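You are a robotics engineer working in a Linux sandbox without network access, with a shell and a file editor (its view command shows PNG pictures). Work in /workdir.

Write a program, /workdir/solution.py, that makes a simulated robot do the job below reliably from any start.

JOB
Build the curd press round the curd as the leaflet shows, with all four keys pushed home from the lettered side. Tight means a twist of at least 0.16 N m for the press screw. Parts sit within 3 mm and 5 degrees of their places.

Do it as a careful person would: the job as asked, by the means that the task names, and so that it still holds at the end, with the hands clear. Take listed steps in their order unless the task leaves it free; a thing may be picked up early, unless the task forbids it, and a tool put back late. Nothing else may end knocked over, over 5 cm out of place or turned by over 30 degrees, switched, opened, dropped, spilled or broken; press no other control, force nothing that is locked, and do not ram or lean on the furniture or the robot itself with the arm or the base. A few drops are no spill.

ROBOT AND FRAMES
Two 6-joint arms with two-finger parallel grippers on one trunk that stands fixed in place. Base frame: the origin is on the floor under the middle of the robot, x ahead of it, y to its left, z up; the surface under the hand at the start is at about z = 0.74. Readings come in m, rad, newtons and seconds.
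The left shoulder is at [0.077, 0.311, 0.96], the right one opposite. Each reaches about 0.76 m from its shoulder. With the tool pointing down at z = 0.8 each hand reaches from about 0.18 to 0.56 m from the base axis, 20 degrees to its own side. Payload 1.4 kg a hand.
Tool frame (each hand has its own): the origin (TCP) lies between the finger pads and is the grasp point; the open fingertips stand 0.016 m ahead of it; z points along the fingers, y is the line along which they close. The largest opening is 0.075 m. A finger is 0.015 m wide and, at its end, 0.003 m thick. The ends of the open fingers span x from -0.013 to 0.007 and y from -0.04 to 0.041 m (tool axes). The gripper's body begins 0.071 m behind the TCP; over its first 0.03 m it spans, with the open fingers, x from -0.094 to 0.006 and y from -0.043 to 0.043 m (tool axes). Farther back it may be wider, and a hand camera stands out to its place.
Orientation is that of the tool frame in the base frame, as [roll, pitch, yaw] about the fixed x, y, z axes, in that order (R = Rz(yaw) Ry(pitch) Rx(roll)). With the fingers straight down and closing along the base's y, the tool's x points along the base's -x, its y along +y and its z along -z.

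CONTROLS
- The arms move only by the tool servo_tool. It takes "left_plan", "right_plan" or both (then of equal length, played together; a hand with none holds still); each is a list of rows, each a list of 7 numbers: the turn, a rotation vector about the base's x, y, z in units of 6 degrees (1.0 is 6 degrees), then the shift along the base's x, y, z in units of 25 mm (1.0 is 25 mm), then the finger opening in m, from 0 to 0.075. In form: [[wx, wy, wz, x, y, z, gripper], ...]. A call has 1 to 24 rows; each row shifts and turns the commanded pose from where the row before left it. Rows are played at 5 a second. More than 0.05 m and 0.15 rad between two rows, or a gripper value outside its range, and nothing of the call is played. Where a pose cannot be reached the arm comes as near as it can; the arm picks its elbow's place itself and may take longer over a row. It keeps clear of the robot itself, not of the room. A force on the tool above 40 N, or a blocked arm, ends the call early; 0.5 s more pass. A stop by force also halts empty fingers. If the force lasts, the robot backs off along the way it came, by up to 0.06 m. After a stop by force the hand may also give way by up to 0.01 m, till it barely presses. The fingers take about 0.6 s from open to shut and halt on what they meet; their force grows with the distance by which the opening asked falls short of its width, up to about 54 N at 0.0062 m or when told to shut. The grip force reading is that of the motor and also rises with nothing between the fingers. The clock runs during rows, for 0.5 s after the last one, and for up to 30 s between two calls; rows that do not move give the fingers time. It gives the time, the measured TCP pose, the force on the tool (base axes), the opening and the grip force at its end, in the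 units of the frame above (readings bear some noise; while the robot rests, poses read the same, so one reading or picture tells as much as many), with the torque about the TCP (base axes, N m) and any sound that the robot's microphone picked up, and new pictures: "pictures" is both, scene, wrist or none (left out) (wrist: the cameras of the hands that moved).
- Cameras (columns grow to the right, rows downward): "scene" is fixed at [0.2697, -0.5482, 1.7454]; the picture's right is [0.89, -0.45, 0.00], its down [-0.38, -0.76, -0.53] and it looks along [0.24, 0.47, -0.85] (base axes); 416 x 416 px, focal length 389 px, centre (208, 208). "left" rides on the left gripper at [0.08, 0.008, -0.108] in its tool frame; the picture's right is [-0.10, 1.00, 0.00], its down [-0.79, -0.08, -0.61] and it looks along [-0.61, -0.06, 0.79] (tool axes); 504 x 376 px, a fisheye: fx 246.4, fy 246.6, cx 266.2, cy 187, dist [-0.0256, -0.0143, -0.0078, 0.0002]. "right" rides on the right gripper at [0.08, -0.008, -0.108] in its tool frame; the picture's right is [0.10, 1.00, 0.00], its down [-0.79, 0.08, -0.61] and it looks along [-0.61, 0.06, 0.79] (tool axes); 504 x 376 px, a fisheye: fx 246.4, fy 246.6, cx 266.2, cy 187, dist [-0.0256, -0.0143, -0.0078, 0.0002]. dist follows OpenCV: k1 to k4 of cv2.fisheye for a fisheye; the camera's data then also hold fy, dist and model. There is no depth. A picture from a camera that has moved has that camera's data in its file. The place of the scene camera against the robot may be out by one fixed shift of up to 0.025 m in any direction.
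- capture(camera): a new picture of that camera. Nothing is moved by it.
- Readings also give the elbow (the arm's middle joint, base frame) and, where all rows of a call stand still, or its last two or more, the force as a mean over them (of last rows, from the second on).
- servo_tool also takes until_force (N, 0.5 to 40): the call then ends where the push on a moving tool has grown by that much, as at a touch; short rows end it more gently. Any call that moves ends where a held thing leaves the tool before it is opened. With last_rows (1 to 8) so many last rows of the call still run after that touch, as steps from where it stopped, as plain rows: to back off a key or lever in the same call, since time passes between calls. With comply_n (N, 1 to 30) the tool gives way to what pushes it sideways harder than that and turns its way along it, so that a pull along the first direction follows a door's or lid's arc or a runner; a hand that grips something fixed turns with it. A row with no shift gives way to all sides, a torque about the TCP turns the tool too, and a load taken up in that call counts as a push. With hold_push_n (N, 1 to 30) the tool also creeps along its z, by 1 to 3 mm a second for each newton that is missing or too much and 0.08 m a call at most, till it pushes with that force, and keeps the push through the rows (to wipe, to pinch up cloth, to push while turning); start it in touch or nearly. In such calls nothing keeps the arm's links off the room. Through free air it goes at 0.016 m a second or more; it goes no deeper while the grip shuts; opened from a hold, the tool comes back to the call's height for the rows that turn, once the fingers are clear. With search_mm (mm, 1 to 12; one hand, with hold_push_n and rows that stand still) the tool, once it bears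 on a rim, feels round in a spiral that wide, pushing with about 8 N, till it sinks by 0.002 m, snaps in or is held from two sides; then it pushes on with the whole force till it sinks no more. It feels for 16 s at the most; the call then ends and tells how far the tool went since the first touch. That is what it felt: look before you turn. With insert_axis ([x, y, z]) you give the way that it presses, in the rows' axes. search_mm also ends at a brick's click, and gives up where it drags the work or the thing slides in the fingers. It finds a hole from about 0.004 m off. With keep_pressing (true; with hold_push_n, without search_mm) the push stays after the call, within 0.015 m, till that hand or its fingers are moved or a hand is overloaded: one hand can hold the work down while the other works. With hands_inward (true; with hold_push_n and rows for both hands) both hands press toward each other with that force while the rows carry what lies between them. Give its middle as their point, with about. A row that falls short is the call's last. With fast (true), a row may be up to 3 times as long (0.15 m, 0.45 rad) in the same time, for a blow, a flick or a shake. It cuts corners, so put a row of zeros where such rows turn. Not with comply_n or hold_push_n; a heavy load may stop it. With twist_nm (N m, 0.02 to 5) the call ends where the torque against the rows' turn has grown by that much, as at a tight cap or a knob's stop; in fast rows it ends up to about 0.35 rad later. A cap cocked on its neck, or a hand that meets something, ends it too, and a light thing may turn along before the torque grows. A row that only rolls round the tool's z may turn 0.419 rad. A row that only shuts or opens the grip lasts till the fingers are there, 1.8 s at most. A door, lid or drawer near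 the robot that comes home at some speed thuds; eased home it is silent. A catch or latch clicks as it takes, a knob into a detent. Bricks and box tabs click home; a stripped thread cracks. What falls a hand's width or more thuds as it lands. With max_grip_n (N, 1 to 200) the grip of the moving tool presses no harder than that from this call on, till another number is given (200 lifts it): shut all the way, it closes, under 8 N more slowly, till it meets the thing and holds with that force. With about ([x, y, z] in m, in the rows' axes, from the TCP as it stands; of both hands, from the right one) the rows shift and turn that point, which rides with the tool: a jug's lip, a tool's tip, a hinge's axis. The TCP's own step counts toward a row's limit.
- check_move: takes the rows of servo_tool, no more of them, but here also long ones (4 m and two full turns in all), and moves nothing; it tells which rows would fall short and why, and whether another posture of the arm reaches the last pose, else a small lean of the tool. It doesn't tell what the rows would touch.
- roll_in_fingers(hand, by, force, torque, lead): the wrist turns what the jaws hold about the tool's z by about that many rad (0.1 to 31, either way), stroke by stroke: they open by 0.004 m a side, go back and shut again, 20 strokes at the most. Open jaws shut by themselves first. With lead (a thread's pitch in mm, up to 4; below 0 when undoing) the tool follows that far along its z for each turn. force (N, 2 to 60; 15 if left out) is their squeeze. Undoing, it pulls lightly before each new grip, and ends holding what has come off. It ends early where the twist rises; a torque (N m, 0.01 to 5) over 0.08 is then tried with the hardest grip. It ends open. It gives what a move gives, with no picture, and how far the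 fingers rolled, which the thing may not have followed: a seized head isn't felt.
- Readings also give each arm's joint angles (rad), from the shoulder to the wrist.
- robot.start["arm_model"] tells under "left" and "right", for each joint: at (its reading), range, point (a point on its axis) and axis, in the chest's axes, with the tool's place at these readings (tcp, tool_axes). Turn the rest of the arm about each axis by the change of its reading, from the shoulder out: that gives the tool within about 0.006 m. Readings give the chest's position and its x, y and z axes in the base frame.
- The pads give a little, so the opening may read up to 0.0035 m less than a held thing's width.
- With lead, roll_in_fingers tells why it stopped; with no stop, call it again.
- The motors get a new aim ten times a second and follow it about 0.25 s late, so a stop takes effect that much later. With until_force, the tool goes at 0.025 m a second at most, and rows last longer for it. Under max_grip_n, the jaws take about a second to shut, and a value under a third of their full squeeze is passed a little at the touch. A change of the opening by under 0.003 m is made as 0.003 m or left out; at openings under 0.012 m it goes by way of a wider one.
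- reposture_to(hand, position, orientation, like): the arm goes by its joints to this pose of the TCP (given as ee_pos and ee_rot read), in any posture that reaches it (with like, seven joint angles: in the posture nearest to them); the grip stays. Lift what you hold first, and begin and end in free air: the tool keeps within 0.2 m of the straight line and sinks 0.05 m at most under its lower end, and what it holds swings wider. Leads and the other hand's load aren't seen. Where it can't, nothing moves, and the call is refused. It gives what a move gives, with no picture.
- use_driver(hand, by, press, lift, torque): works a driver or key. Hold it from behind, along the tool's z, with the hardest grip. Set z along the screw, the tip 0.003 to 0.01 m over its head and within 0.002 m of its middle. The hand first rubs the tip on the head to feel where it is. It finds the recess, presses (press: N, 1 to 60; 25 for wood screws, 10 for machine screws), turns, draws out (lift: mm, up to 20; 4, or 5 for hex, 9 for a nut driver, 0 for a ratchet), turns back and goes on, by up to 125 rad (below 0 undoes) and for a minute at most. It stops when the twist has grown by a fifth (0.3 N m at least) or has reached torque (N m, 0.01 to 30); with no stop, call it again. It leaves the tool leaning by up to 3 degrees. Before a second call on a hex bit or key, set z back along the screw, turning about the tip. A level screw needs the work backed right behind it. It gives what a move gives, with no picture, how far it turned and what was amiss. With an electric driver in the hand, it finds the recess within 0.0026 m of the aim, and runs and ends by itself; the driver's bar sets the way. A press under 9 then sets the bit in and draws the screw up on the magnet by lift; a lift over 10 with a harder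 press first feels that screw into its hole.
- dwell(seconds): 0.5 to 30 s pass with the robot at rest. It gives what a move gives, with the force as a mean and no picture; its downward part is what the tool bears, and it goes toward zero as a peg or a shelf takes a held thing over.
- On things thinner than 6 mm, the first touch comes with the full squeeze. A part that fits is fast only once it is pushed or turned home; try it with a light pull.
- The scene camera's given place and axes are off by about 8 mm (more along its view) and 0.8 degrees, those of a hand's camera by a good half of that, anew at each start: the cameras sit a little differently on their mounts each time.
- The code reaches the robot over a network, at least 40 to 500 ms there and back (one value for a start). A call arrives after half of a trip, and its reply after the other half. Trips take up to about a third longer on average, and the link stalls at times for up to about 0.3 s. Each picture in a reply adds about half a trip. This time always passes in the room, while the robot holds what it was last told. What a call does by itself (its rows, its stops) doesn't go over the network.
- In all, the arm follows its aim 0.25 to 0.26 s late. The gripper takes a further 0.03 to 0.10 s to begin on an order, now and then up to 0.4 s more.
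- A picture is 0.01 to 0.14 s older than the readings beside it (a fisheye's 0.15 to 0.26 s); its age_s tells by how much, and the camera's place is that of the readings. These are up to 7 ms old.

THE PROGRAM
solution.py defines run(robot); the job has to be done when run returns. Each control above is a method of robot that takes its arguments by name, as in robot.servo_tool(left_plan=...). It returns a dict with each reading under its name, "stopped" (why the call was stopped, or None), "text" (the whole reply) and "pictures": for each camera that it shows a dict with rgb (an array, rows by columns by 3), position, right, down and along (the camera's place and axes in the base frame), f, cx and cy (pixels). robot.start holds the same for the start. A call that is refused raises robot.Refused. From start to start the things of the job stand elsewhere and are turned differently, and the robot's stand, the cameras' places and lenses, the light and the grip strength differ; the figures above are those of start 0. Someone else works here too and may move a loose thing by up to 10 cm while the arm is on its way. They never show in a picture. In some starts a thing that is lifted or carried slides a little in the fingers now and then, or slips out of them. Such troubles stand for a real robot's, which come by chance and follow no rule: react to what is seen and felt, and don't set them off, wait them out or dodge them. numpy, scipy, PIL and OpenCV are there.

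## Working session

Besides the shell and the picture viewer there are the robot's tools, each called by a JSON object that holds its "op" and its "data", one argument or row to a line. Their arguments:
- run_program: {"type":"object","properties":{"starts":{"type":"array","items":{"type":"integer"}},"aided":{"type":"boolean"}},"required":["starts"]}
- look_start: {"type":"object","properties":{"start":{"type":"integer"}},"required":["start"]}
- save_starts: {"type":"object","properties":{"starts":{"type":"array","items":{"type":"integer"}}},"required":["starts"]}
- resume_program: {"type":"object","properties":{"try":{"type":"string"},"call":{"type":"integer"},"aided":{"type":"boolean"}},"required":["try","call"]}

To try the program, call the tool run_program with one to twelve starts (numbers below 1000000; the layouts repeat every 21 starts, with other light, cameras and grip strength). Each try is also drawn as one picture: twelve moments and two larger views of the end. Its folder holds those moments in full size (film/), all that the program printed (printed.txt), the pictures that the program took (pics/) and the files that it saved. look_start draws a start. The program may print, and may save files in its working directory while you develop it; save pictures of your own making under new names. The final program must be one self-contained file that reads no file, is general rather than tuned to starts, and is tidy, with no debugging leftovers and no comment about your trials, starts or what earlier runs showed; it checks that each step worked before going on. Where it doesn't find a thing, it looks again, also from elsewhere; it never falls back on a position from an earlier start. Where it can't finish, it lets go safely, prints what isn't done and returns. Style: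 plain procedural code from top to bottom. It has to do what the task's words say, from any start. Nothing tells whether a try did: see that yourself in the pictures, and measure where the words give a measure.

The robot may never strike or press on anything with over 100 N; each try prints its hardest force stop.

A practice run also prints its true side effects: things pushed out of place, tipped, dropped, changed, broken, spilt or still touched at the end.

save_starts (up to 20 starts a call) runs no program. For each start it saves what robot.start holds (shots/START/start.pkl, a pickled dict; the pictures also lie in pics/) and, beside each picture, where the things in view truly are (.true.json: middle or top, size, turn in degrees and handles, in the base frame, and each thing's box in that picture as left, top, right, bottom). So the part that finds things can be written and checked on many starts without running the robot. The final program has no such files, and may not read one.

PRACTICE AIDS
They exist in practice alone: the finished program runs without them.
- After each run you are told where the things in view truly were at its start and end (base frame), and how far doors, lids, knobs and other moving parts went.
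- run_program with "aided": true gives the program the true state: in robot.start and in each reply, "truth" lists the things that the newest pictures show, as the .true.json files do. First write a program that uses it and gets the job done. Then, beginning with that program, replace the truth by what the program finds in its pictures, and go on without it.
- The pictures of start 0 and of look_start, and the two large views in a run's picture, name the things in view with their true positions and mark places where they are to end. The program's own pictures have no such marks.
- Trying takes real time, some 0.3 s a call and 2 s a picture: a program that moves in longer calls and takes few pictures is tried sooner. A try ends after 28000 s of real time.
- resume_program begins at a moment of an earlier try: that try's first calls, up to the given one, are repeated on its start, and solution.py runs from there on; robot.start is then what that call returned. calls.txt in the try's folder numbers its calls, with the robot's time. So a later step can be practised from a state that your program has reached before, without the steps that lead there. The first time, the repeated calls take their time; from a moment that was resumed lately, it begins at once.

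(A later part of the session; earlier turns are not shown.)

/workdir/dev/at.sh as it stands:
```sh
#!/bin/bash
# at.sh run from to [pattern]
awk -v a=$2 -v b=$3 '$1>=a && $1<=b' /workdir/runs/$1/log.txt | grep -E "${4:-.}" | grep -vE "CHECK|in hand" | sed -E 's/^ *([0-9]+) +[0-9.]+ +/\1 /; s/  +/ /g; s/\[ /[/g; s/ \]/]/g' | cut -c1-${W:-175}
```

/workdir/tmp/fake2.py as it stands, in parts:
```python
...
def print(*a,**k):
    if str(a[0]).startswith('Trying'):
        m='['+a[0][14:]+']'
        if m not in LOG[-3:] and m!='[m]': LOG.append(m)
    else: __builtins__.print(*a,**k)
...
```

{"op": "run_program", "data": {
  "starts": [10,12,13,15,16],
  "aided": true
}}

```text
start 10: the program ran to its end; ended at 773 s after 367 calls; force stops 0; side effects: none; picture: runs/022_start10/film.png
truly, at the start (base frame, m): press base middle [0.501, -0.039, 0.762], turned -15.0 degrees; drain plate middle [0.437, 0.379, 0.755], turned -74.0 degrees; curd block middle [0.328, 0.368, 0.767], turned -95.0 degrees; grooved board middle [0.59, 0.35, 0.787], turned -90.0 degrees; end board middle [0.59, 0.195, 0.781], turned -90.0 degrees; press upright middle [0.534, -0.295, 0.763], turned 96.0 degrees; grooved board middle [0.535, 0.35, 0.787], turned -90.0 degrees; end board middle [0.535, 0.195, 0.781], turned -90.0 degrees; press upright middle [0.482, -0.292, 0.763], turned 96.0 degrees; long key middle [0.411, -0.21, 0.758], turned -93.0 degrees; long key middle [0.409, -0.26, 0.758], turned -93.0 degrees; short key middle [0.383, -0.308, 0.758], turned -93.0 degrees; short key middle [0.381, -0.358, 0.758], turned -93.0 degrees; press follower middle [0.645, 0.149, 0.761], turned 95.0 degrees; thrust pad middle [0.394, 0.174, 0.759], turned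 -148.0 degrees; press beam middle [0.589, -0.334, 0.761], turned -93.0 degrees
truly, at the end (base frame, m): press base middle [0.43, 0.004, 0.762], turned -14.0 degrees; grooved board middle [0.439, 0.04, 0.81], turned 166.0 degrees; end board middle [0.381, 0.017, 0.816], turned -104.0 degrees; press upright middle [0.534, -0.295, 0.763], turned 96.0 degrees; grooved board middle [0.42, -0.033, 0.81], turned -14.0 degrees; end board middle [0.478, -0.009, 0.816], turned -104.0 degrees; press upright middle [0.482, -0.292, 0.763], turned 96.0 degrees; long key middle [0.411, -0.21, 0.758], turned -93.0 degrees; long key middle [0.409, -0.26, 0.758], turned -93.0 degrees; short key middle [0.383, -0.308, 0.758], turned -93.0 degrees; short key middle [0.381, -0.358, 0.758], turned -93.0 degrees; press follower middle [0.43, 0.004, 0.848], turned 166.0 degrees; thrust pad middle [0.39, 0.173, 0.759], turned -148.0 degrees; press beam middle [0.589, -0.334, 0.761], turned -93.0 degrees; press screw middle [0.376, -0.454, 0.762], turned -102.0 degrees; frame parts board middle [0.478, -0.328, 0.755], turned -93.0 degrees
[365] The press is not finished: dev stop. Not in place: pad, long key, long key, short key, short key, upright, upright, beam, screw. The screw is not tightened.
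ba29 pl49 cu104 si54 si114 en179 en85 fo80 calls 367 t 773 real 2637

start 12: the program ran to its end; ended at 730 s after 333 calls; force stops 0; side effects: none; picture: runs/022_start12/film.png
truly, at the start (base frame, m): press base middle [0.523, 0.059, 0.762], turned -165.0 degrees; drain plate middle [0.408, 0.432, 0.755], turned -96.0 degrees; curd block middle [0.281, 0.44, 0.77], turned 13.0 degrees; grooved board middle [0.528, 0.399, 0.787], turned -96.0 degrees; end board middle [0.511, 0.245, 0.781], turned -96.0 degrees; press upright middle [0.478, -0.256, 0.763], turned 109.0 degrees; grooved board middle [0.473, 0.405, 0.787], turned -96.0 degrees; end board middle [0.457, 0.251, 0.781], turned -96.0 degrees; press upright middle [0.426, -0.258, 0.763], turned 109.0 degrees; long key middle [0.348, -0.182, 0.758], turned -88.0 degrees; long key middle [0.35, -0.232, 0.758], turned -88.0 degrees; short key middle [0.329, -0.283, 0.758], turned -88.0 degrees; short key middle [0.331, -0.333, 0.758], turned -88.0 degrees; press follower middle [0.311, 0.333, 0.765], turned -117.0 degrees; thrust pad middle [0.566, 0.193, 0.749], turned 85.0 degrees; press beam middle [0.536, -0.29, 0.761], turned -88.0 degrees
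truly, at the end (base frame, m): press base middle [0.423, 0.0, 0.762], turned -15.0 degrees; grooved board middle [0.432, 0.037, 0.81], turned 165.0 degrees; end board middle [0.374, 0.014, 0.816], turned 75.0 degrees; press upright middle [0.478, -0.256, 0.763], turned 109.0 degrees; grooved board middle [0.413, -0.036, 0.81], turned -15.0 degrees; end board middle [0.471, -0.013, 0.816], turned 75.0 degrees; press upright middle [0.426, -0.258, 0.763], turned 109.0 degrees; long key middle [0.348, -0.182, 0.758], turned -88.0 degrees; long key middle [0.35, -0.232, 0.758], turned -88.0 degrees; short key middle [0.329, -0.283, 0.758], turned -88.0 degrees; short key middle [0.331, -0.333, 0.758], turned -88.0 degrees; press follower middle [0.423, 0.002, 0.848], turned 165.0 degrees; thrust pad middle [0.566, 0.193, 0.749], turned 85.0 degrees; press beam middle [0.536, -0.29, 0.761], turned -88.0 degrees; press screw middle [0.475, -0.396, 0.762], turned -63.0 degrees; mould parts board middle [0.411, 0.346, 0.752], turned -96.0 degrees
[331] The press is not finished: dev stop. Not in place: pad, long key, long key, short key, short key, upright, upright, beam, screw. The screw is not tightened.
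ba89 pl51 cu104 si54 si52 en94 en87 fo120 calls 333 t 730 real 2471

start 13: the program ran to its end; ended at 608 s after 258 calls; force stops 0; side effects: none; picture: runs/022_start13/film.png
truly, at the start (base frame, m): press base middle [0.522, 0.031, 0.762], turned 103.0 degrees; drain plate middle [0.418, 0.42, 0.755], turned -90.0 degrees; curd block middle [0.319, 0.465, 0.77], turned -104.0 degrees; grooved board middle [0.54, 0.4, 0.787], turned -90.0 degrees; end board middle [0.54, 0.245, 0.781], turned -90.0 degrees; press upright middle [0.485, -0.239, 0.763], turned 104.0 degrees; grooved board middle [0.485, 0.4, 0.787], turned -90.0 degrees; end board middle [0.485, 0.245, 0.781], turned -90.0 degrees; press upright middle [0.433, -0.239, 0.763], turned 104.0 degrees; long key middle [0.358, -0.16, 0.758], turned -90.0 degrees; long key middle [0.358, -0.21, 0.758], turned -90.0 degrees; short key middle [0.335, -0.26, 0.758], turned -90.0 degrees; short key middle [0.335, -0.31, 0.758], turned -90.0 degrees; press follower middle [0.411, 0.272, 0.765], turned 127.0 degrees; thrust pad middle [0.328, 0.211, 0.759], turned -152.0 degrees; press beam middle [0.542, -0.275, 0.761], turned -90.0 degrees
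truly, at the end (base frame, m): press base middle [0.418, -0.002, 0.762], turned -14.0 degrees; grooved board middle [0.427, 0.034, 0.81], turned 166.0 degrees; end board middle [0.369, 0.011, 0.816], turned -104.0 degrees; press upright middle [0.485, -0.239, 0.763], turned 104.0 degrees; grooved board middle [0.408, -0.039, 0.81], turned -14.0 degrees; end board middle [0.466, -0.015, 0.816], turned 76.0 degrees; press upright middle [0.433, -0.239, 0.763], turned 104.0 degrees; long key middle [0.358, -0.16, 0.758], turned -90.0 degrees; long key middle [0.358, -0.21, 0.758], turned -90.0 degrees; short key middle [0.335, -0.26, 0.758], turned -90.0 degrees; short key middle [0.335, -0.31, 0.758], turned -90.0 degrees; press follower middle [0.419, -0.002, 0.848], turned -14.0 degrees; thrust pad middle [0.328, 0.211, 0.759], turned -152.0 degrees; press beam middle [0.542, -0.275, 0.761], turned -90.0 degrees; press screw middle [0.426, -0.387, 0.762], turned -14.0 degrees; mould parts board middle [0.43, 0.335, 0.752], turned -90.0 degrees
[255] The press is not finished: dev stop. Not in place: pad, long key, long key, short key, short key, upright, upright, beam, screw. The screw is not tightened.
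ba48 pl54 cu62 si62 si54 en90 en70 fo62 calls 258 t 608 real 1983

start 15: the program ran to its end; ended at 636 s after 319 calls; force stops 0; side effects: none; picture: runs/022_start15/film.png
truly, at the start (base frame, m): press base middle [0.509, -0.06, 0.762], turned 6.0 degrees; drain plate middle [0.462, 0.383, 0.755], turned -88.0 degrees; curd block middle [0.357, 0.401, 0.77], turned -85.0 degrees; grooved board middle [0.584, 0.367, 0.787], turned -88.0 degrees; end board middle [0.589, 0.212, 0.781], turned -88.0 degrees; press upright middle [0.522, -0.3, 0.763], turned 111.0 degrees; grooved board middle [0.529, 0.365, 0.787], turned -88.0 degrees; end board middle [0.534, 0.21, 0.781], turned -88.0 degrees; press upright middle [0.471, -0.309, 0.763], turned 111.0 degrees; long key middle [0.384, -0.243, 0.758], turned -80.0 degrees; long key middle [0.392, -0.293, 0.758], turned -80.0 degrees; short key middle [0.378, -0.346, 0.758], turned -80.0 degrees; short key middle [0.386, -0.395, 0.758], turned -80.0 degrees; press follower middle [0.463, 0.217, 0.765], turned -43.0 degrees; thrust pad middle [0.384, 0.297, 0.759], turned -106.0 degrees; press beam middle [0.584, -0.326, 0.761], turned -80.0 degrees
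truly, at the end (base frame, m): press base middle [0.421, 0.012, 0.762], turned -14.0 degrees; grooved board middle [0.43, 0.048, 0.81], turned 166.0 degrees; end board middle [0.372, 0.025, 0.816], turned -104.0 degrees; press upright middle [0.522, -0.3, 0.763], turned 111.0 degrees; grooved board middle [0.412, -0.025, 0.81], turned -14.0 degrees; end board middle [0.47, -0.001, 0.816], turned -104.0 degrees; press upright middle [0.471, -0.309, 0.763], turned 111.0 degrees; long key middle [0.384, -0.243, 0.758], turned -80.0 degrees; long key middle [0.392, -0.293, 0.758], turned -80.0 degrees; short key middle [0.378, -0.346, 0.758], turned -80.0 degrees; short key middle [0.386, -0.395, 0.758], turned -80.0 degrees; press follower middle [0.422, 0.013, 0.848], turned 166.0 degrees; thrust pad middle [0.384, 0.297, 0.759], turned -106.0 degrees; press beam middle [0.584, -0.326, 0.761], turned -80.0 degrees; press screw middle [0.43, -0.444, 0.762], turned -173.0 degrees; frame parts board middle [0.474, -0.345, 0.755], turned -80.0 degrees
[316] The press is not finished: dev stop. Not in place: pad, long key, long key, short key, short key, upright, upright, beam, screw. The screw is not tightened.
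ba76 pl47 cu42 si51 si47 en122 en124 fo54 calls 319 t 636 real 2217

start 16: the program ran to its end; ended at 368 s after 181 calls; force stops 0; side effects: cp end2 is still touched; picture: runs/022_start16/film.png
truly, at the start (base frame, m): press base middle [0.474, -0.01, 0.762], turned -89.0 degrees; drain plate middle [0.3, 0.26, 0.755], turned 156.0 degrees; curd block middle [0.322, 0.405, 0.77], turned 74.0 degrees; grooved board middle [0.539, 0.358, 0.787], turned -89.0 degrees; end board middle [0.542, 0.203, 0.781], turned -89.0 degrees; press upright middle [0.473, -0.272, 0.763], turned 102.0 degrees; grooved board middle [0.484, 0.357, 0.787], turned -89.0 degrees; end board middle [0.487, 0.202, 0.781], turned -89.0 degrees; press upright middle [0.421, -0.273, 0.763], turned 102.0 degrees; long key middle [0.344, -0.196, 0.758], turned -89.0 degrees; long key middle [0.346, -0.246, 0.758], turned -89.0 degrees; short key middle [0.324, -0.296, 0.758], turned -89.0 degrees; short key middle [0.325, -0.346, 0.758], turned -89.0 degrees; press follower middle [0.419, 0.251, 0.765], turned -89.0 degrees; thrust pad middle [0.412, 0.172, 0.759], turned -167.0 degrees; press beam middle [0.557, -0.353, 0.761], turned -99.0 degrees
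truly, at the end (base frame, m): press base middle [0.42, -0.011, 0.762], turned -15.0 degrees; drain plate middle [0.421, -0.011, 0.787], turned 165.0 degrees; curd block middle [0.42, -0.011, 0.813], turned -15.0 degrees; grooved board middle [0.431, 0.025, 0.81], turned 165.0 degrees; end board middle [0.542, 0.203, 0.781], turned -89.0 degrees; press upright middle [0.473, -0.272, 0.763], turned 102.0 degrees; grooved board middle [0.41, -0.047, 0.81], turned -15.0 degrees; end board middle [0.365, 0.279, 0.794], turned -85.0 degrees; press upright middle [0.421, -0.273, 0.763], turned 102.0 degrees; long key middle [0.344, -0.196, 0.758], turned -89.0 degrees; long key middle [0.346, -0.246, 0.758], turned -89.0 degrees; short key middle [0.324, -0.296, 0.758], turned -89.0 degrees; short key middle [0.325, -0.346, 0.758], turned -89.0 degrees; press follower middle [0.419, 0.251, 0.765], turned -89.0 degrees; thrust pad middle [0.412, 0.172, 0.759], turned -167.0 degrees; press beam middle [0.557, -0.353, 0.761], turned -99.0 degrees
solution.py", line 2115, in put
    insert(arm, moved_seat(seat, -seat.drop * seat.way))
    ~~~~~~^^^^^^^^^^^^^^^^^^^^^^^^^^^^^^^^^^^^^^^^^^^^^^
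  File "solution.py", line 2079, in insert
    if inside_already or (enter_grooves if thing.form is END_BOARD else enter)(arm, aimed):
                         ~~~~~~~~~~~~~~~~~~~~~~~~~~~~~~~~~~~~~~~~~~~~~~~~~~~~~^^^^^^^^^^^^
  File "solution.py", line 1983, in enter_grooves
    board, shove = arm.held, pose_of(seat.on)[:3, :3] @ seat.shoves[0]
                                                        ~~~~~~~~~~~^^^
IndexError: list index out of range

ba33 pl46 cu46 si52 si47 en80 calls 181 t 368 real 1180
```

```bash
cd /workdir; ps aux --sort=-%cpu | head -4 | cut -c1-150; for s in 10 12 13 15 16; do echo "-- $s"; grep -E "=====|PRINT|EXAMINE|plan |TEXT|LETTERED|signs|fits False" runs/022_start$s/log.txt | sed -E 's/^ *([0-9]+) +[0-9.]+ +/\1 /; s/ +/ /g; s/plan [a-z]+ (board )?//; s/ pt .*lean/ lean/; s/ seat.*//; s/===== /=/' | cut -c1-110 | tr '\n' ';' | cut -c1-1500; echo; done
```

```text
USER       PID %CPU %MEM    VSZ   RSS TTY      STAT START   TIME COMMAND
agent    12544 50.0  0.1   7112  4208 ?        R    21:19   0:00 ps aux --sort=-%cpu
root         1  0.5  0.3  69320 15196 ?        S<Ll 06:16   5:14 /process_api --firecracker-init --addr 0.0.0.0:2024 --max-ws-buffer-size 32768 --bloc
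-- 10
18 signs [[1.0, 1.0, 7.6], [1.0, 1.0, 6.4]];18 LETTERED yaw -16;18 =1 base;18 right -0.28 direct lean 18 skew 0;26 right -0.26 direct lean 19 skew 0;37 signs [[1.0, -1.0, 6.3]];39 signs [[-1.0, 1.0, 6.2], [-1.0, 1.0, 7.9]];39 LETTERED yaw -15;39 =2 plate;39 left -0.64 direct lean 6 skew 0;47 left -0.11 direct lean 5 skew 0;65 =3 curd;65 left -0.02 direct lean 18 skew 0;73 left -0.01 direct lean 19 skew 0;91 fits False foot [-2.3 1.4 0.6] rot [-0.7 -0.5 -1.6] [0.72 0.78] -> foot [-2.3 1.4 0.6] rot [-0.7 -0.5 -1.6];91 EXAMINE;95 fits False foot [-1.9 1.7 0.3] rot [-0.1 -0.4 -0.9] [0.58 0.67] -> foot [-1.9 1.7 0.3] rot [-0.1 -0.4 -0.9];95 PRINT Trying again: the curd has not stayed in its place;95 right -0.0 direct lean 6 skew 0;104 right -0.0 direct lean 5 skew 0;121 =4 side board;121 left -0.81 direct lean 14 skew 6;129 left -0.4 direct lean 13 skew 0;148 =5 side board;148 left -1.21 direct lean 14 skew 12;156 PRINT Trying again: the fingers do not get round the side board;158 left -1.53 staging lean 12 skew 12;166 left -0.72 staging lean 10 skew 0;175 left -0.22 direct lean 12 skew 0;185 left -0.21 direct lean 12 skew 0;203 =6 end board;203 left -0.42 direct lean 24 skew 0;211 PRINT Trying again: the end board slipped out of the fingers;215 left -0.42 direct lean 24 skew 0;223 left -0.39 direct lean 24 skew 0;236 PRINT Trying again: the left arm cannot reach far enough;236 left -0.79 direct lean 24 skew 0;285 =7 end board;285 left -1.11 direct lean 25 skew 6;296 left -0.51 di

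-- 12
18 signs [[-1.0, -1.0, 6.2]];20 signs [[1.0, 1.0, 6.5]];20 LETTERED yaw -165;20 =1 base;20 left -0.53 staging lean 18 skew 0;29 left -0.51 staging lean 19 skew 0;40 left -0.0 direct lean 0 skew 0;51 left -0.0 direct lean 2 skew 0;62 signs [[-1.0, 1.0, 7.5]];62 LETTERED yaw -15;62 =2 plate;62 left -0.57 direct lean 1 skew 0;71 left -0.53 direct lean 1 skew 0;89 =3 curd;89 left -0.97 direct lean 6 skew 0;97 left -0.56 direct lean 2 skew 0;112 fits False foot [1.5 2. 0.4] rot [-0.2 -0.5 -0.2] [0.79 0.83] -> foot [1.5 2. 0.4] rot [-0.2 -0.5 -0.2];112 EXAMINE;115 fits False foot [1.8 2.3 0.1] rot [ 0.3 -0.4 -0.2] [0.65 0.71] -> foot [1.8 2.3 0.1] rot [ 0.3 -0.4 -0.2];115 PRINT Trying again: the curd has not stayed in its place;115 left -0.0 direct lean 6 skew 0;124 left -0.0 direct lean 6 skew 0;142 =4 side board;142 left -0.76 direct lean 6 skew 0;150 left -0.56 direct lean 6 skew 0;169 =5 side board;169 left -0.16 direct lean 6 skew 0;178 left -0.01 direct lean 6 skew 0;196 =6 end board;196 left -0.22 direct lean 12 skew 0;204 left -0.01 direct lean 12 skew 0;238 =7 end board;238 left -0.23 direct lean 12 skew 0;248 left -0.13 direct lean 12 skew 0;276 =8 follower;276 left -0.0 direct lean 6 skew 0;279 PRINT Trying again: the follower is not where it was;287 left -0.0 direct lean 0 skew 0;295 left -0.0 direct lean 1 skew 0;309 TEXT left hand out of reach, approached as far as the arm can: row 10 (row 10: the arm would meet the othe;309 PRINT Trying again: the other arm is in the

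-- 13
18 signs [[1.0, -1.0, 8.1], [1.0, -1.0, 5.9]];21 signs [[1.0, -1.0, 7.6]];23 signs [[-1.0, 1.0, 1.9]];27 signs [];27 LETTERED yaw 103;27 =1 base;27 right -0.34 direct lean 48 skew 0;38 right -0.1 direct lean 50 skew 0;51 signs [[-1.0, 1.0, 7.3]];51 LETTERED yaw -14;51 =2 plate;51 left -0.56 direct lean 0 skew 0;59 left -0.52 direct lean 0 skew 0;77 =3 curd;77 left -0.01 direct lean 10 skew 0;84 left -0.0 direct lean 6 skew 0;98 fits False foot [-2.1 -0.3 -0. ] rot [-1.6 -0.4 -2.3] [0.72 0.75] -> foot [-2.1 -0.3 -0. ] rot [-1.6 -0.4 -;98 EXAMINE;103 =4 side board;103 left -0.24 direct lean 12 skew 0;112 left -0.14 direct lean 12 skew 0;131 =5 side board;131 left -0.16 direct lean 6 skew 0;139 left -0.04 direct lean 6 skew 0;157 =6 end board;157 left -0.23 direct lean 12 skew 0;166 left -0.02 direct lean 12 skew 0;192 fits False foot [ 0.5 -2.6 2.3] rot [ 0.9 0.6 -0.2] [0.59 0.65] -> foot [ 0.5 -2.6 2.3] rot [ 0.9 0.6 -0.2;192 EXAMINE;196 =7 end board;196 left -0.28 direct lean 12 skew 0;204 left -0.07 direct lean 12 skew 0;228 =8 follower;228 left -0.0 direct lean 1 skew 0;236 left -0.01 direct lean 1 skew 0;255 PRINT The press is not finished: dev stop. Not in place: pad, long key, long key, short key, short key, up;

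-- 15
18 signs [[-1.0, 1.0, 7.4]];18 LETTERED yaw 5;18 =1 base;18 right -0.01 direct lean 12 skew 0;29 right -0.01 direct lean 15 skew 0;38 PRINT Trying again: the right arm is held up;38 left 0.0 direct lean 0 skew 0;49 left -0.0 direct lean 2 skew 0;62 signs [[-1.0, 1.0, 6.4], [-1.0, 1.0, 7.6]];62 LETTERED yaw -15;62 =2 plate;62 left -0.58 direct lean 1 skew 0;70 left -0.05 direct lean 0 skew 0;88 =3 curd;88 left -0.0 direct lean 1 skew 0;95 left -0.03 direct lean 1 skew 0;110 =4 side board;110 left -0.21 direct lean 6 skew 0;118 left -0.04 direct lean 6 skew 0;137 =5 side board;137 left -0.65 direct lean 7 skew 6;146 left -0.01 direct lean 6 skew 0;164 =6 end board;164 left -0.15 direct lean 6 skew 0;172 left -0.0 direct lean 6 skew 0;226 =7 end board;226 left -0.73 direct lean 14 skew 6;237 left -0.01 direct lean 13 skew 0;284 fits False foot [-1.6 -0.4 -2.8] rot [-2.3 -1.7 -1.3] [0.65 0.68] -> foot [-1.6 -0.4 -2.8] rot [-2.3 -1.7 ;284 EXAMINE;288 =8 follower;288 left -0.0 direct lean 0 skew 0;296 left -0.0 direct lean 1 skew 0;316 PRINT The press is not finished: dev stop. Not in place: pad, long key, long key, short key, short key, up;

-- 16
18 signs [[1.0, 1.0, 6.6]];18 LETTERED yaw -88;18 =1 base;18 left -0.03 direct lean 18 skew 0;27 left -0.01 direct lean 18 skew 0;39 signs [[-1.0, 1.0, 6.2], [-1.0, 1.0, 7.6]];39 LETTERED yaw -15;39 =2 plate;39 left -0.69 direct lean 6 skew 0;48 left -0.19 direct lean 6 skew 0;66 =3 curd;66 left -0.01 direct lean 13 skew 0;73 left -0.01 direct lean 12 skew 0;89 =4 side board;89 left -0.39 direct lean 12 skew 0;98 left -0.31 direct lean 12 skew 0;117 =5 side board;117 left -0.41 direct lean 12 skew 0;125 left -0.05 direct lean 12 skew 0;143 =6 end board;143 left -0.43 direct lean 24 skew 0;151 left -0.44 direct lean 24 skew 0;166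 PRINT Trying again: the left arm cannot reach far enough;166 left -1.02 direct lean 28 skew 0;178 PRINT Trying again: the left arm cannot reach far enough;178 left -0.97 staging lean 28 skew 0;
```

```bash
cd /workdir && cat > dev/grooves.py <<'E'
import re,sys,glob
num=lambda s:[float(x) for x in s.split()]
for f in sorted(glob.glob(f'/workdir/runs/{sys.argv[1]}*/log.txt')):
    cur=None; row=''; truth=''
    for l in open(f):
        if '=====' in l:
            if row: print(row); row=''
            cur=l.split('=====')[1].strip()
        if not cur or not cur.endswith(sys.argv[2]): continue
        m=re.search(r'T \[(.*?)\] est \[(.*?)\]',l)
        if m: truth=[round(a-b,1) for a,b in zip(num(m[1]),num(m[2]))]
        m=re.search(r'(set_toe|enter\w*) (\d) foot \[(.*?)\] rot \[(.*?)\]( toe \[(.*?)\])?',l)
        if m:
            if m[1]=='set_toe':
                if row: print(row)
                row=f"{f.split('/')[-2][-2:]}:{cur.split()[0]} {l.split()[0]} e{truth}".replace(', ',',')
            v=num(m[6] or m[3]); row+=' '+('t' if m[6] else 'f')+','.join(f'{x:.1f}' for x in v)
        if re.search(r' push [2-9]',l) and row: row+=' W'
        m=re.search(r'is_in (\w+) foot \[(.*?)\]',l)
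        if m and row: row+=f' in{m[1][0]} {num(m[2])[2]:.0f}'
        m=re.search(r'fits (\w+)',l)
        if m and row: row+=f' sits{m[1][0]}'
    if row: print(row)
E
python3 dev/grooves.py 022 "end board"; python3 dev/grooves.py 022 follower
```

```text
10:6 232 e[-1.7,-0.2,1.5] t2.8,0.3,55.2 t3.2,1.7,55.2 t2.8,2.6,55.6 f2.9,3.1,54.9 f3.6,5.8,44.9
10:6 248 e[-1.6,0.4,1.8] t0.0,0.6,56.3 t-13.4,1.0,52.6
10:6 257 e[-1.3,0.5,0.3] t0.1,-1.4,54.0 t-12.2,-2.3,53.7
10:6 264 e[-1.2,0.2,0.1] t1.1,2.0,56.6 t1.2,2.1,55.3 t1.3,1.9,55.4 f1.3,1.7,56.6 f3.0,5.5,46.1 f2.1,0.1,46.0 W W W inT 0 sitsT
10:7 305 e[-2.7,-2.8,0.6] t-3.7,-0.0,55.9 t2.9,-1.2,52.4 t3.5,1.2,56.2 f7.2,4.3,57.0 f7.1,3.6,48.8 f6.0,0.2,47.8 W W W inT 1 sitsT
12:6 214 e[-0.9,0.2,-0.5] t3.9,-1.3,62.9 t0.0,-1.3,59.3
12:6 220 e[-1.1,-0.7,-0.5] t1.7,0.7,56.1 t2.1,1.2,55.6 t1.4,2.0,56.1 f0.6,-0.0,57.8 f-0.8,4.1,47.1 f1.1,2.2,44.7 W inT 2 sitsT
12:7 258 e[-0.5,0.4,-0.6] t-2.4,-4.0,61.9 t-0.5,-1.2,55.8 t-1.0,1.7,55.9 f-0.1,4.4,57.0 f0.6,3.5,45.2 f0.8,1.7,45.5 W inT -0 sitsT
13:6 176 e[0.1,0.7,0.1] t4.2,-3.1,61.9 t0.2,-0.9,55.5 t-0.3,2.2,56.2 f0.5,-1.1,56.8 f-2.1,3.5,44.0 f-0.5,-0.6,44.4 inT 1 sitsF sitsT
13:7 211 e[0.0,0.3,0.3] t-1.5,-2.5,60.6 t-0.5,-2.3,55.2 t-0.1,0.4,56.8 f0.4,5.0,57.8 f0.2,4.0,45.5 f1.6,1.7,46.0 inT 0 sitsT
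15:6 181 e[0.3,1.2,-0.5] t3.4,-2.5,61.6 t0.3,1.3,56.4 t-0.1,5.0,58.3 f-0.2,0.9,57.2 f-0.8,4.8,48.5 f-0.8,2.6,45.3 inF 6
15:6 201 e[0.9,0.4,-1.2] t3.9,-3.4,62.8 t0.5,-0.3,59.1
15:6 210 e[0.9,1.4,-0.5] t3.1,-3.0,63.0 t0.4,1.3,56.4 t0.0,2.2,56.1 f-0.5,0.7,58.1 f-2.1,4.6,44.1 f-0.6,-0.6,47.3 inT 2 sitsT
15:7 246 e[-0.5,-1.8,0.3] t-1.6,-1.4,60.0 t0.2,-1.4,54.0 t0.3,1.1,54.2 f0.8,4.3,55.8 f1.6,1.0,47.1 f1.8,-0.1,44.9 inF -4
15:7 267 e[0.4,-1.6,0.6] t-2.2,-1.0,60.3 t0.4,-0.9,57.1 t0.3,1.4,54.9 f-0.3,4.4,55.6 f0.7,2.2,45.9 f0.9,0.1,46.0 inT 1 sitsF sitsT
16:6 163 e[-0.8,-1.0,1.9] t2.5,0.7,53.5 t2.1,-0.1,51.6 t2.4,2.1,54.3 f2.7,2.2,56.2
16:6 175 e[-2.0,-1.7,1.9] t3.4,-1.1,55.5 t3.3,-0.1,53.4 t3.1,1.7,55.4 f2.4,2.9,56.0
10:8 356 e[-0.7,-1.7,-1.3] t2.2,-3.2,10.3 t-0.5,0.7,5.6 f-1.5,1.8,1.3 inT 2 sitsT
12:8 307 e[-0.1,-0.5,-1.0] t0.2,-1.7,5.3 t-1.9,-0.2,1.4
12:8 321 e[-0.8,-0.3,-1.7] t1.4,-1.7,10.9 t-1.6,1.8,4.8 f0.3,1.8,2.4 inT -0 sitsT
13:8 246 e[-0.6,-0.6,-1.0] t1.7,-0.8,7.5 t-2.4,2.9,3.7 f-0.7,1.8,0.7 inT -1 sitsT
15:8 306 e[0.3,-0.2,-1.4] t2.3,-2.6,9.0 t-1.2,1.0,5.3 f-1.2,0.9,2.3 inT 1 sitsT
```

```bash
cd /workdir && W=140 dev/at.sh 022_start15 28 39; echo; W=150 dev/at.sh 022_start10 149 157; echo; W=150 dev/at.sh 022_start10 204 216
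```

```text
28 move r at [516. -68. 823.] len 25 err [11. 5.6 6.4] w 60.1
29 look r base 0.82/1843/0 d0.6,0.2 T d[1. 15. -1.] tilt 3 yaw 6.0
29 plan base right -0.01 direct pt [-0.11 -0.01 -2.53] lean 15 skew 0 seat [420. 0. 785.]
30 move r at [420. 6. 817.] len 121 err [2.4 5.2 4.4] w 60.1
31 look r base 0.79/1837/0 d0.0,0.1 T d[-0. 13. -2.] tilt 2 yaw -14.0
32 move r at [420. 2. 808.] len 16 err [2.2 1.7 5.2] w 60.1
33 set_toe 2 foot [0.4 3.2 4.] rot [0.4 -0.3 0.2] toe [0.4 3.2 4.] F [0. 0. 0.]
34 push 1 foot [-0.1 3.6 2.2] rot [0.3 -0.3 0.2] toe [-0.1 3.6 2.2] F [0. 0. 0.]
35 push 7 foot [0.1 0.9 -0.6] rot [-0. -0.2 0.2] toe [0.1 0.9 -0.6] F [0. 0. -1.5]
36 rest_in 2 foot [0.7 2.9 -0.7] rot [0.4 -0.2 0.4] toe [0.7 2.9 -0.7] F [0. 0. -13.7]
37 fingers r 69.4 -> 69.3 F 0.2 moved [-0.5 -0.9 -0.8]
38 move r at [397. -5. 820.] len 45 err [-12.1 -9.8 -15.2] w 69.1
38 PRINT Trying again: the right arm is held up
38 plan base left 0.0 direct pt [0. 0. -4.] lean 0 skew 0 seat [420. 0. 785.]
39 move r at [284. -457. 991.] len 491 err [-6.1 -7.3 -8.7] w 69.1

149 move l at [585. 338. 876.] len 411 err [1.7 0.5 2.5] w 29.4
150 look l side b 0.80/503/1 d0.5,0.1 T d[-7. 5. -0.] tilt 0 yaw -90.0
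151 move l at [592. 342. 852.] len 28 err [1.1 0.9 4.8] w 29.4
152 look l side b 0.77/545/1 d0.5,0.2 T d[-7. 5. -0.] tilt 0 yaw -90.0
153 move l at [592. 342. 830.] len 22 err [-2.2 -1.2 -0.1] w 29.4
154 move l at [594. 343. 828.] len 3 err [-0.4 -0.4 -2.1] w 29.4
155 move l at [593. 344. 825.] len 2 err [-1. 0.7 -4.6] w 29.4
156 move l at [583. 337. 872.] len 50 err [0. -1. -1.4] w 29.4
156 PRINT Trying again: the fingers do not get round the side board
157 move l at [487. 320. 982.] len 146 err [0.1 -2.2 1.6] w 74.5

204 move l at [540. 213. 861.] len 208 err [0.4 0.7 1.1] w 19.3
205 look l end bo 0.80/195/6 d3.1,0.5 T [47.7 210.8 -3.8] est [50.8 210.9 -4.4] tilt 0 yaw -76.0
206 move l at [536. 201. 838.] len 26 err [-0.7 -0.4 2.1] w 19.3
207 look l end bo 0.74/272/1 d0.9,0.3 T [47.7 210.8 -3.8] est [50.9 210.8 -4.5] tilt 0 yaw -76.0
208 move l at [538. 194. 821.] len 21 err [1.3 -0.4 1.8] w 19.3
209 move l at [537. 194. 819.] len 2 err [0.4 0.2 0.3] w 19.3
210 fingers l 0.0 -> 9.0 F 54.6 moved [-0.1 0.1 -0.1]
211 STOPPED stopped in row 5 (left hand): the held thing left the tool; the commanded pose is now the measured one
211 move l at [538. 194. 843.] len 25 err [0.6 -0. -1.3] w 0.0
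211 PRINT Trying again: the end board slipped out of the fingers
212 move l at [402. 123. 995.] len 216 err [-1.5 -0.8 -2.3] w 75.0
213 look l left t 0.88/247/3 d2.6,0.3 | base 0.78/768/2 d0.4,0.1 T [45.2 219.5 -3.7] est [51.3 211. -4.3] tilt 0 yaw -76.0
213 find end board False 0.43 False
214 move l at [498. 398. 987.] len 290 err [-0.7 1.5 0.8] w 75.0
215 look l base 0.80/90/1 d0.8,0.1 T [45.3 219.5 -3.8] est [51.4 210.8 -4.4] tilt 0 yaw -76.0
215 find end board True 0.68 [537. 199. 781.]
215 plan end board left -0.42 direct pt [0. 0. 60.] lean 24 skew 0 seat [482. -13. 785.]
216 move l at [539. 222. 862.] len 220 err [1.3 0.5 1.5] w 18.8
```

```bash
cd /workdir && for s in 10 12 13 15 16; do awk '/===== 3 curd/{f=1} /===== 4/{f=0} f' runs/022_start$s/log.txt | grep -E "set_toe|rest_in|fits|look r|push" | sed -E 's/^ *[0-9]+ +[0-9.]+ +//; s/rot \[[^]]*\]//g; s/look r.*T \[/T [/; s/toe \[.*//; s/F \[.*//; s/tilt.*//; s/->.*//; s/ +/ /g' | grep -v "^look" | sed -n 2,7p | tr '\n' ';' | cut -c1-330; echo; done
```

```text
T [ 0.4 -1.8 42.5] est [ 1. -1.6 41. ] ;T [-1.1 -0.1 37.5] est [-0.5 0.4 36.1] ;set_toe 2 foot [-0.1 0.5 3.4] ;push 1 foot [0.1 0.6 2.2] ;push 7 foot [-0.4 1.2 0.9] ;rest_in 2 foot [-0.3 1.5 1.1] ;

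T [ 0.6 1.1 40.5] est [ 0. 0.8 38.7] ;set_toe 2 foot [0.5 0.5 3.4] ;push 1 foot [ 1. -0. 2.8] ;push 7 foot [ 0.5 1.7 -0.3] ;rest_in 2 foot [ 1.6 2.3 -0.5] ;T [ 1.3 2.4 28.5] est [ 1.4 2.1 28.4] ;

T [-1.6 1.9 42.5] est [-0.4 2. 40.2] ;set_toe 2 foot [-0.3 -1.2 -0.1] ;rest_in 2 foot [-0.7 -1.3 -2.4] ;T [-1.9 -1.3 28.5] est [-2.2 0.3 28. ] ;fits False foot [-2.1 -0.3 -0. ] [0.72 0.75] ;T [-1.9 -1.3 28.5] est [-1.8 -0.3 28.3] ;

T [ 1.4 -0.7 32.5] est [ 0.5 -0.4 38.2] ;set_toe 2 foot [ 1.4 -1.5 6.3] ;push 1 foot [ 1.6 -1.5 6.3] ;push 7 foot [ 2.5 -0.9 5.8] ;rest_in 2 foot [ 1.7 -0.6 5.4] ;T [ 2.3 -0.4 28.5] est [ 1.8 -0.1 28.9] ;

T [-0.1 -0.4 40.5] est [ 0.2 -0.3 39.7] ;set_toe 2 foot [-0. -0.3 2.3] ;push 1 foot [-0.1 -0.3 2.3] ;push 7 foot [ 0.2 -1.1 0.9] ;rest_in 2 foot [ 0.2 0.2 -0.3] ;T [-0.1 -0.3 28.5] est [-0.2 0.2 28.4] ;
```

```bash
cd /workdir && W=200 dev/at.sh 022_start15 251 260 | sed -E 's/ +/ /g'; for r in runs/021_start* runs/022_start*; do awk '/===== 1 base/{f=1} /===== 2/{f=0} f' $r/log.txt | grep -A1 -E "fingers . 0.0" | grep move | sed -E 's/.*move (.).*err (\[.*\]).*/\1\2/; s/ +/ /g' | tr '\n' ' '; done; echo; grep -h "is_in False" runs/021_start*/log.txt | sed -E 's/ +/ /g' | cut -c1-80 | awk '{print}' | head -40
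```

```text
251 enter_grooves 3 foot [1.8 -0.1 44.9] rot [0.2 0.1 0.1] F [-0. 0. -0.5]
252 push 1 foot [1.7 0. 34.8] rot [0.1 -0.1 -0.] F [0. 0. 0.]
253 push 1 foot [1.6 -0.1 25.5] rot [0.1 -0.1 -0.1] F [0. 0. 0.]
254 push 1 foot [1.6 -0.1 15.4] rot [0.1 -0.1 -0.1] F [0. 0. 0.]
255 push 1 foot [1.7 -0.1 5.5] rot [0.1 -0.1 -0.1] F [0. 0. 0.]
256 push 1 foot [1.6 -0.1 1.1] rot [0.1 -0. -0.] F [0. 0. 0.]
257 rest_in 2 foot [1.6 0. 1.] rot [0. -0.2 -0.1] F [-0. 0. -1.]
258 look l base 0.81/1087/0 d0.2,0.1 | end bo 0.76/47/1 d3.8,5.1 T [-50.1 -2.1 32.5] est [-49.5 -3. 29.8] tilt 1 yaw -90.0
259 look r base 0.77/682/1 d0.4,0.0 | end bo 0.47/54/3 d5.2,1.9 T [-50.1 -2.1 32.5] est [-49. -7.5 27.3] tilt 1 yaw -90.0
259 is_in False foot [1.5 -9.4 -3.7] rot [-3.5 -1. -0.9]
260 insert 2 foot [3.3 -6.3 67.6] rot [-3.4 -0.7 -1.] F [0. 0. 0.]
 28 87.7 fingers l 0.0 -> 59.9 F 54.9 moved [ 0.1 0.4 -0.2] l[ 4.3 -1. 7. ]  48 132.3 fingers r 0.0 -> 60.2 F 55.2 moved [-0.3 -0.1 -0.1] r[2.5 1.7 6.6]  21 71.9 fingers l 0.0 -> 60.1 F 55.5 moved [ 0.2 0.4 -0.3] l[ 6. -2.9 10.3]  42 122.3 fingers l 0.0 -> 60.1 F 55.6 moved [ 0.1 0.3 -0.4] l[ 6.7 -4.8 7.3]  23 72.5 fingers r 0.0 -> 60.0 F 54.9 moved [ 0.2 -0. -0.1] r[2.7 2.8 8.4]  21 74.7 fingers l 0.0 -> 60.0 F 60.2 moved [ 0.2 -0.3 0.1]  30 98.9 fingers l 0.0 -> 60.0 F 59.9 moved [ 0.3 -0.6 0. ] l[ 4.1 -3.1 9.2]  49 145.1 fingers r 0.0 -> 60.0 F 60.1 moved [-0.6 -0.7 -0.7] r[3.3 2.3 6.3]  21 61.3 fingers r 0.0 -> 60.1 F 51.0 moved [ 0.4 0.4 -0.2] r[11.7 4.6 10.4]  38 93.6 fingers l 0.0 -> 60.1 F 51.3 moved [ 0.2 -0.1 -0.5] l[ 1.6 -3.3 8.5]  20 65.9 fingers r 0.0 -> 60.1 F 54.7 moved [-0.4 -1.3 -1.8] r[6.5 2.3 6.1]  20 59.9 fingers l 0.0 -> 60.1 F 56.0 moved [ 0.4 0.2 -0.1] l[ 3.7 -1. 7.8]  22 61.9 fingers r 0.0 -> 59.9 F 50.8 moved [ 0.6 -0.5 -0.3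] r[1.2 0.5 5.1]  22 65.3 fingers r 0.0 -> 60.1 F 54.2 moved [0.8 0.3 0.1] r[ 2.8 -0.8 6. ]  22 72.3 fingers l 0.0 -> 60.0 F 49.9 moved [-1.8 0.6 -0.2] l[ 4.1 -3.2 8.4]  21 65.8 fingers r 0.0 -> 60.1 F 57.0 moved [-0.3 -1.4 -1.4] r[4.3 2.8 7.9]  24 67.1 fingers r 0.0 -> 60.2 F 54.9 moved [0.3 0.4 0.4] r[2.8 2. 6.4]  27 78.5 fingers l 0.0 -> 60.1 F 56.1 moved [ 0.6 -0. 0. ] l[ 8.4 -2.7 9.6]  49 128.6 fingers l 0.0 -> 60.1 F 56.2 moved [-0.2 -0.5 0. ] l[ 4.3 -4.2 5.4]  36 104.5 fingers r 0.0 -> 60.0 F 55.1 moved [-0.5 -0.3 -0. ] r[ 2.8 4.6 10. ]  27 67.2 fingers r 0.0 -> 60.1 F 51.1 moved [-0.3 0.9 0. ] r[11. 5.6 6.4]  47 106.8 fingers l 0.0 -> 60.1 F 51.5 moved [0.1 0.2 0.2] l[ 2. -2.9 5.9]  25 68.8 fingers l 0.0 -> 60.2 F 56.2 moved [0.6 0.2 0.4] l[-0.4 1. 3.6] 
 403 892.8 is_in False foot [ 1.2 -47.2 -3.5] rot [-1. 0.2 -0.3]
 413 913.1 is_in False foot [ 0.5 -46.2 -2.4] rot [-1.1 0.3 -0.3]
 423 933.2 is_in False foot [ 1.4 -46.6 -0.4] rot [-0.8 -0.3 -0.3]
 433 953.1 is_in False foot [ 1.5 -45.9 -0.5] rot [-0.8 -0.1 -0.1]
 443 972.9 is_in False foot [ -0. -46.3 -3.7] rot [-1. -0.1 -0.2]
 480 1054.4 is_in False foot [ 1.6 -46.1 -2.4] rot [-0.9 0.3 -0.2]
 490 1074.5 is_in False foot [ 0.3 -46. -2.7] rot [-0.9 -0. -0. ]
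 500 1094.1 is_in False foot [ -1. -46.7 -2.9] rot [-1. 0.3 -0.3]
 510 1114.0 is_in False foot [ 1.4 -47.4 -1.8] rot [-0.9 0.1 -0.1]
 520 1133.9 is_in False foot [ -0.1 -46.9 -3.9] rot [-0.7 0. -0.2]
 556 1215.7 is_in False foot [ 1.4 -47. -3.7] rot [-1. 0.2 0.1]
 566 1235.8 is_in False foot [ 1.4 -45.9 -1.4] rot [-0.8 0.1 -0.2]
 576 1256.3 is_in False foot [ 1.5 -47.2 -1.9] rot [-0.9 0. -0.2]
 586 1276.4 is_in False foot [ 2.4 -46.9 0.1] rot [-0.4 -0.2 -0.1]
 596 1296.8 is_in False foot [ -0.4 -46.5 -4.4] rot [-0.6 -0.2 -0.1]
 192 464.8 is_in False foot [-0.4 -3.4 62.7] rot [-0.8 -1.4 0. ]
 243 590.0 is_in False foot [-1. -3.1 62. ] rot [-0.9 0.7 -0.5]
 223 451.9 is_in False foot [-1.3 -1.9 61.7] rot [-1.1 -0.4 -0.2]
 439 907.0 is_in False foot [1.7 7.3 0.7] rot [ 0.8 -1.8 1.1]
 455 945.0 is_in False foot [0.6 7.8 0.6] rot [ 1. -0.6 0.6]
 525 1094.5 is_in False foot [1. 7.4 0.2] rot [ 0.8 -0.9 0.5]
 541 1132.7 is_in False foot [1.8 7.4 0.9] rot [ 0.9 -1.4 1. ]
 565 1191.5 is_in False foot [1.5 7.1 0.5] rot [ 0.7 -0.9 1. ]
 237 499.4 is_in False foot [-4.4 -0.8 62.1] rot [-0.3 1.1 -0.6]
 250 529.4 is_in False foot [-1.3 -1.9 58.7] rot [-0.4 -0.3 0.2]
 559 1210.1 is_in False foot [ 9. 4.5 -0.1] rot [-1. 1.5 0.4]
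 215 416.0 is_in False foot [-3.8 -3.1 63. ] rot [-0.9 0.3 0. ]
 262 522.6 is_in False foot [-1.6 6.4 2.3] rot [ 0.7 0.4 -0.1]
```

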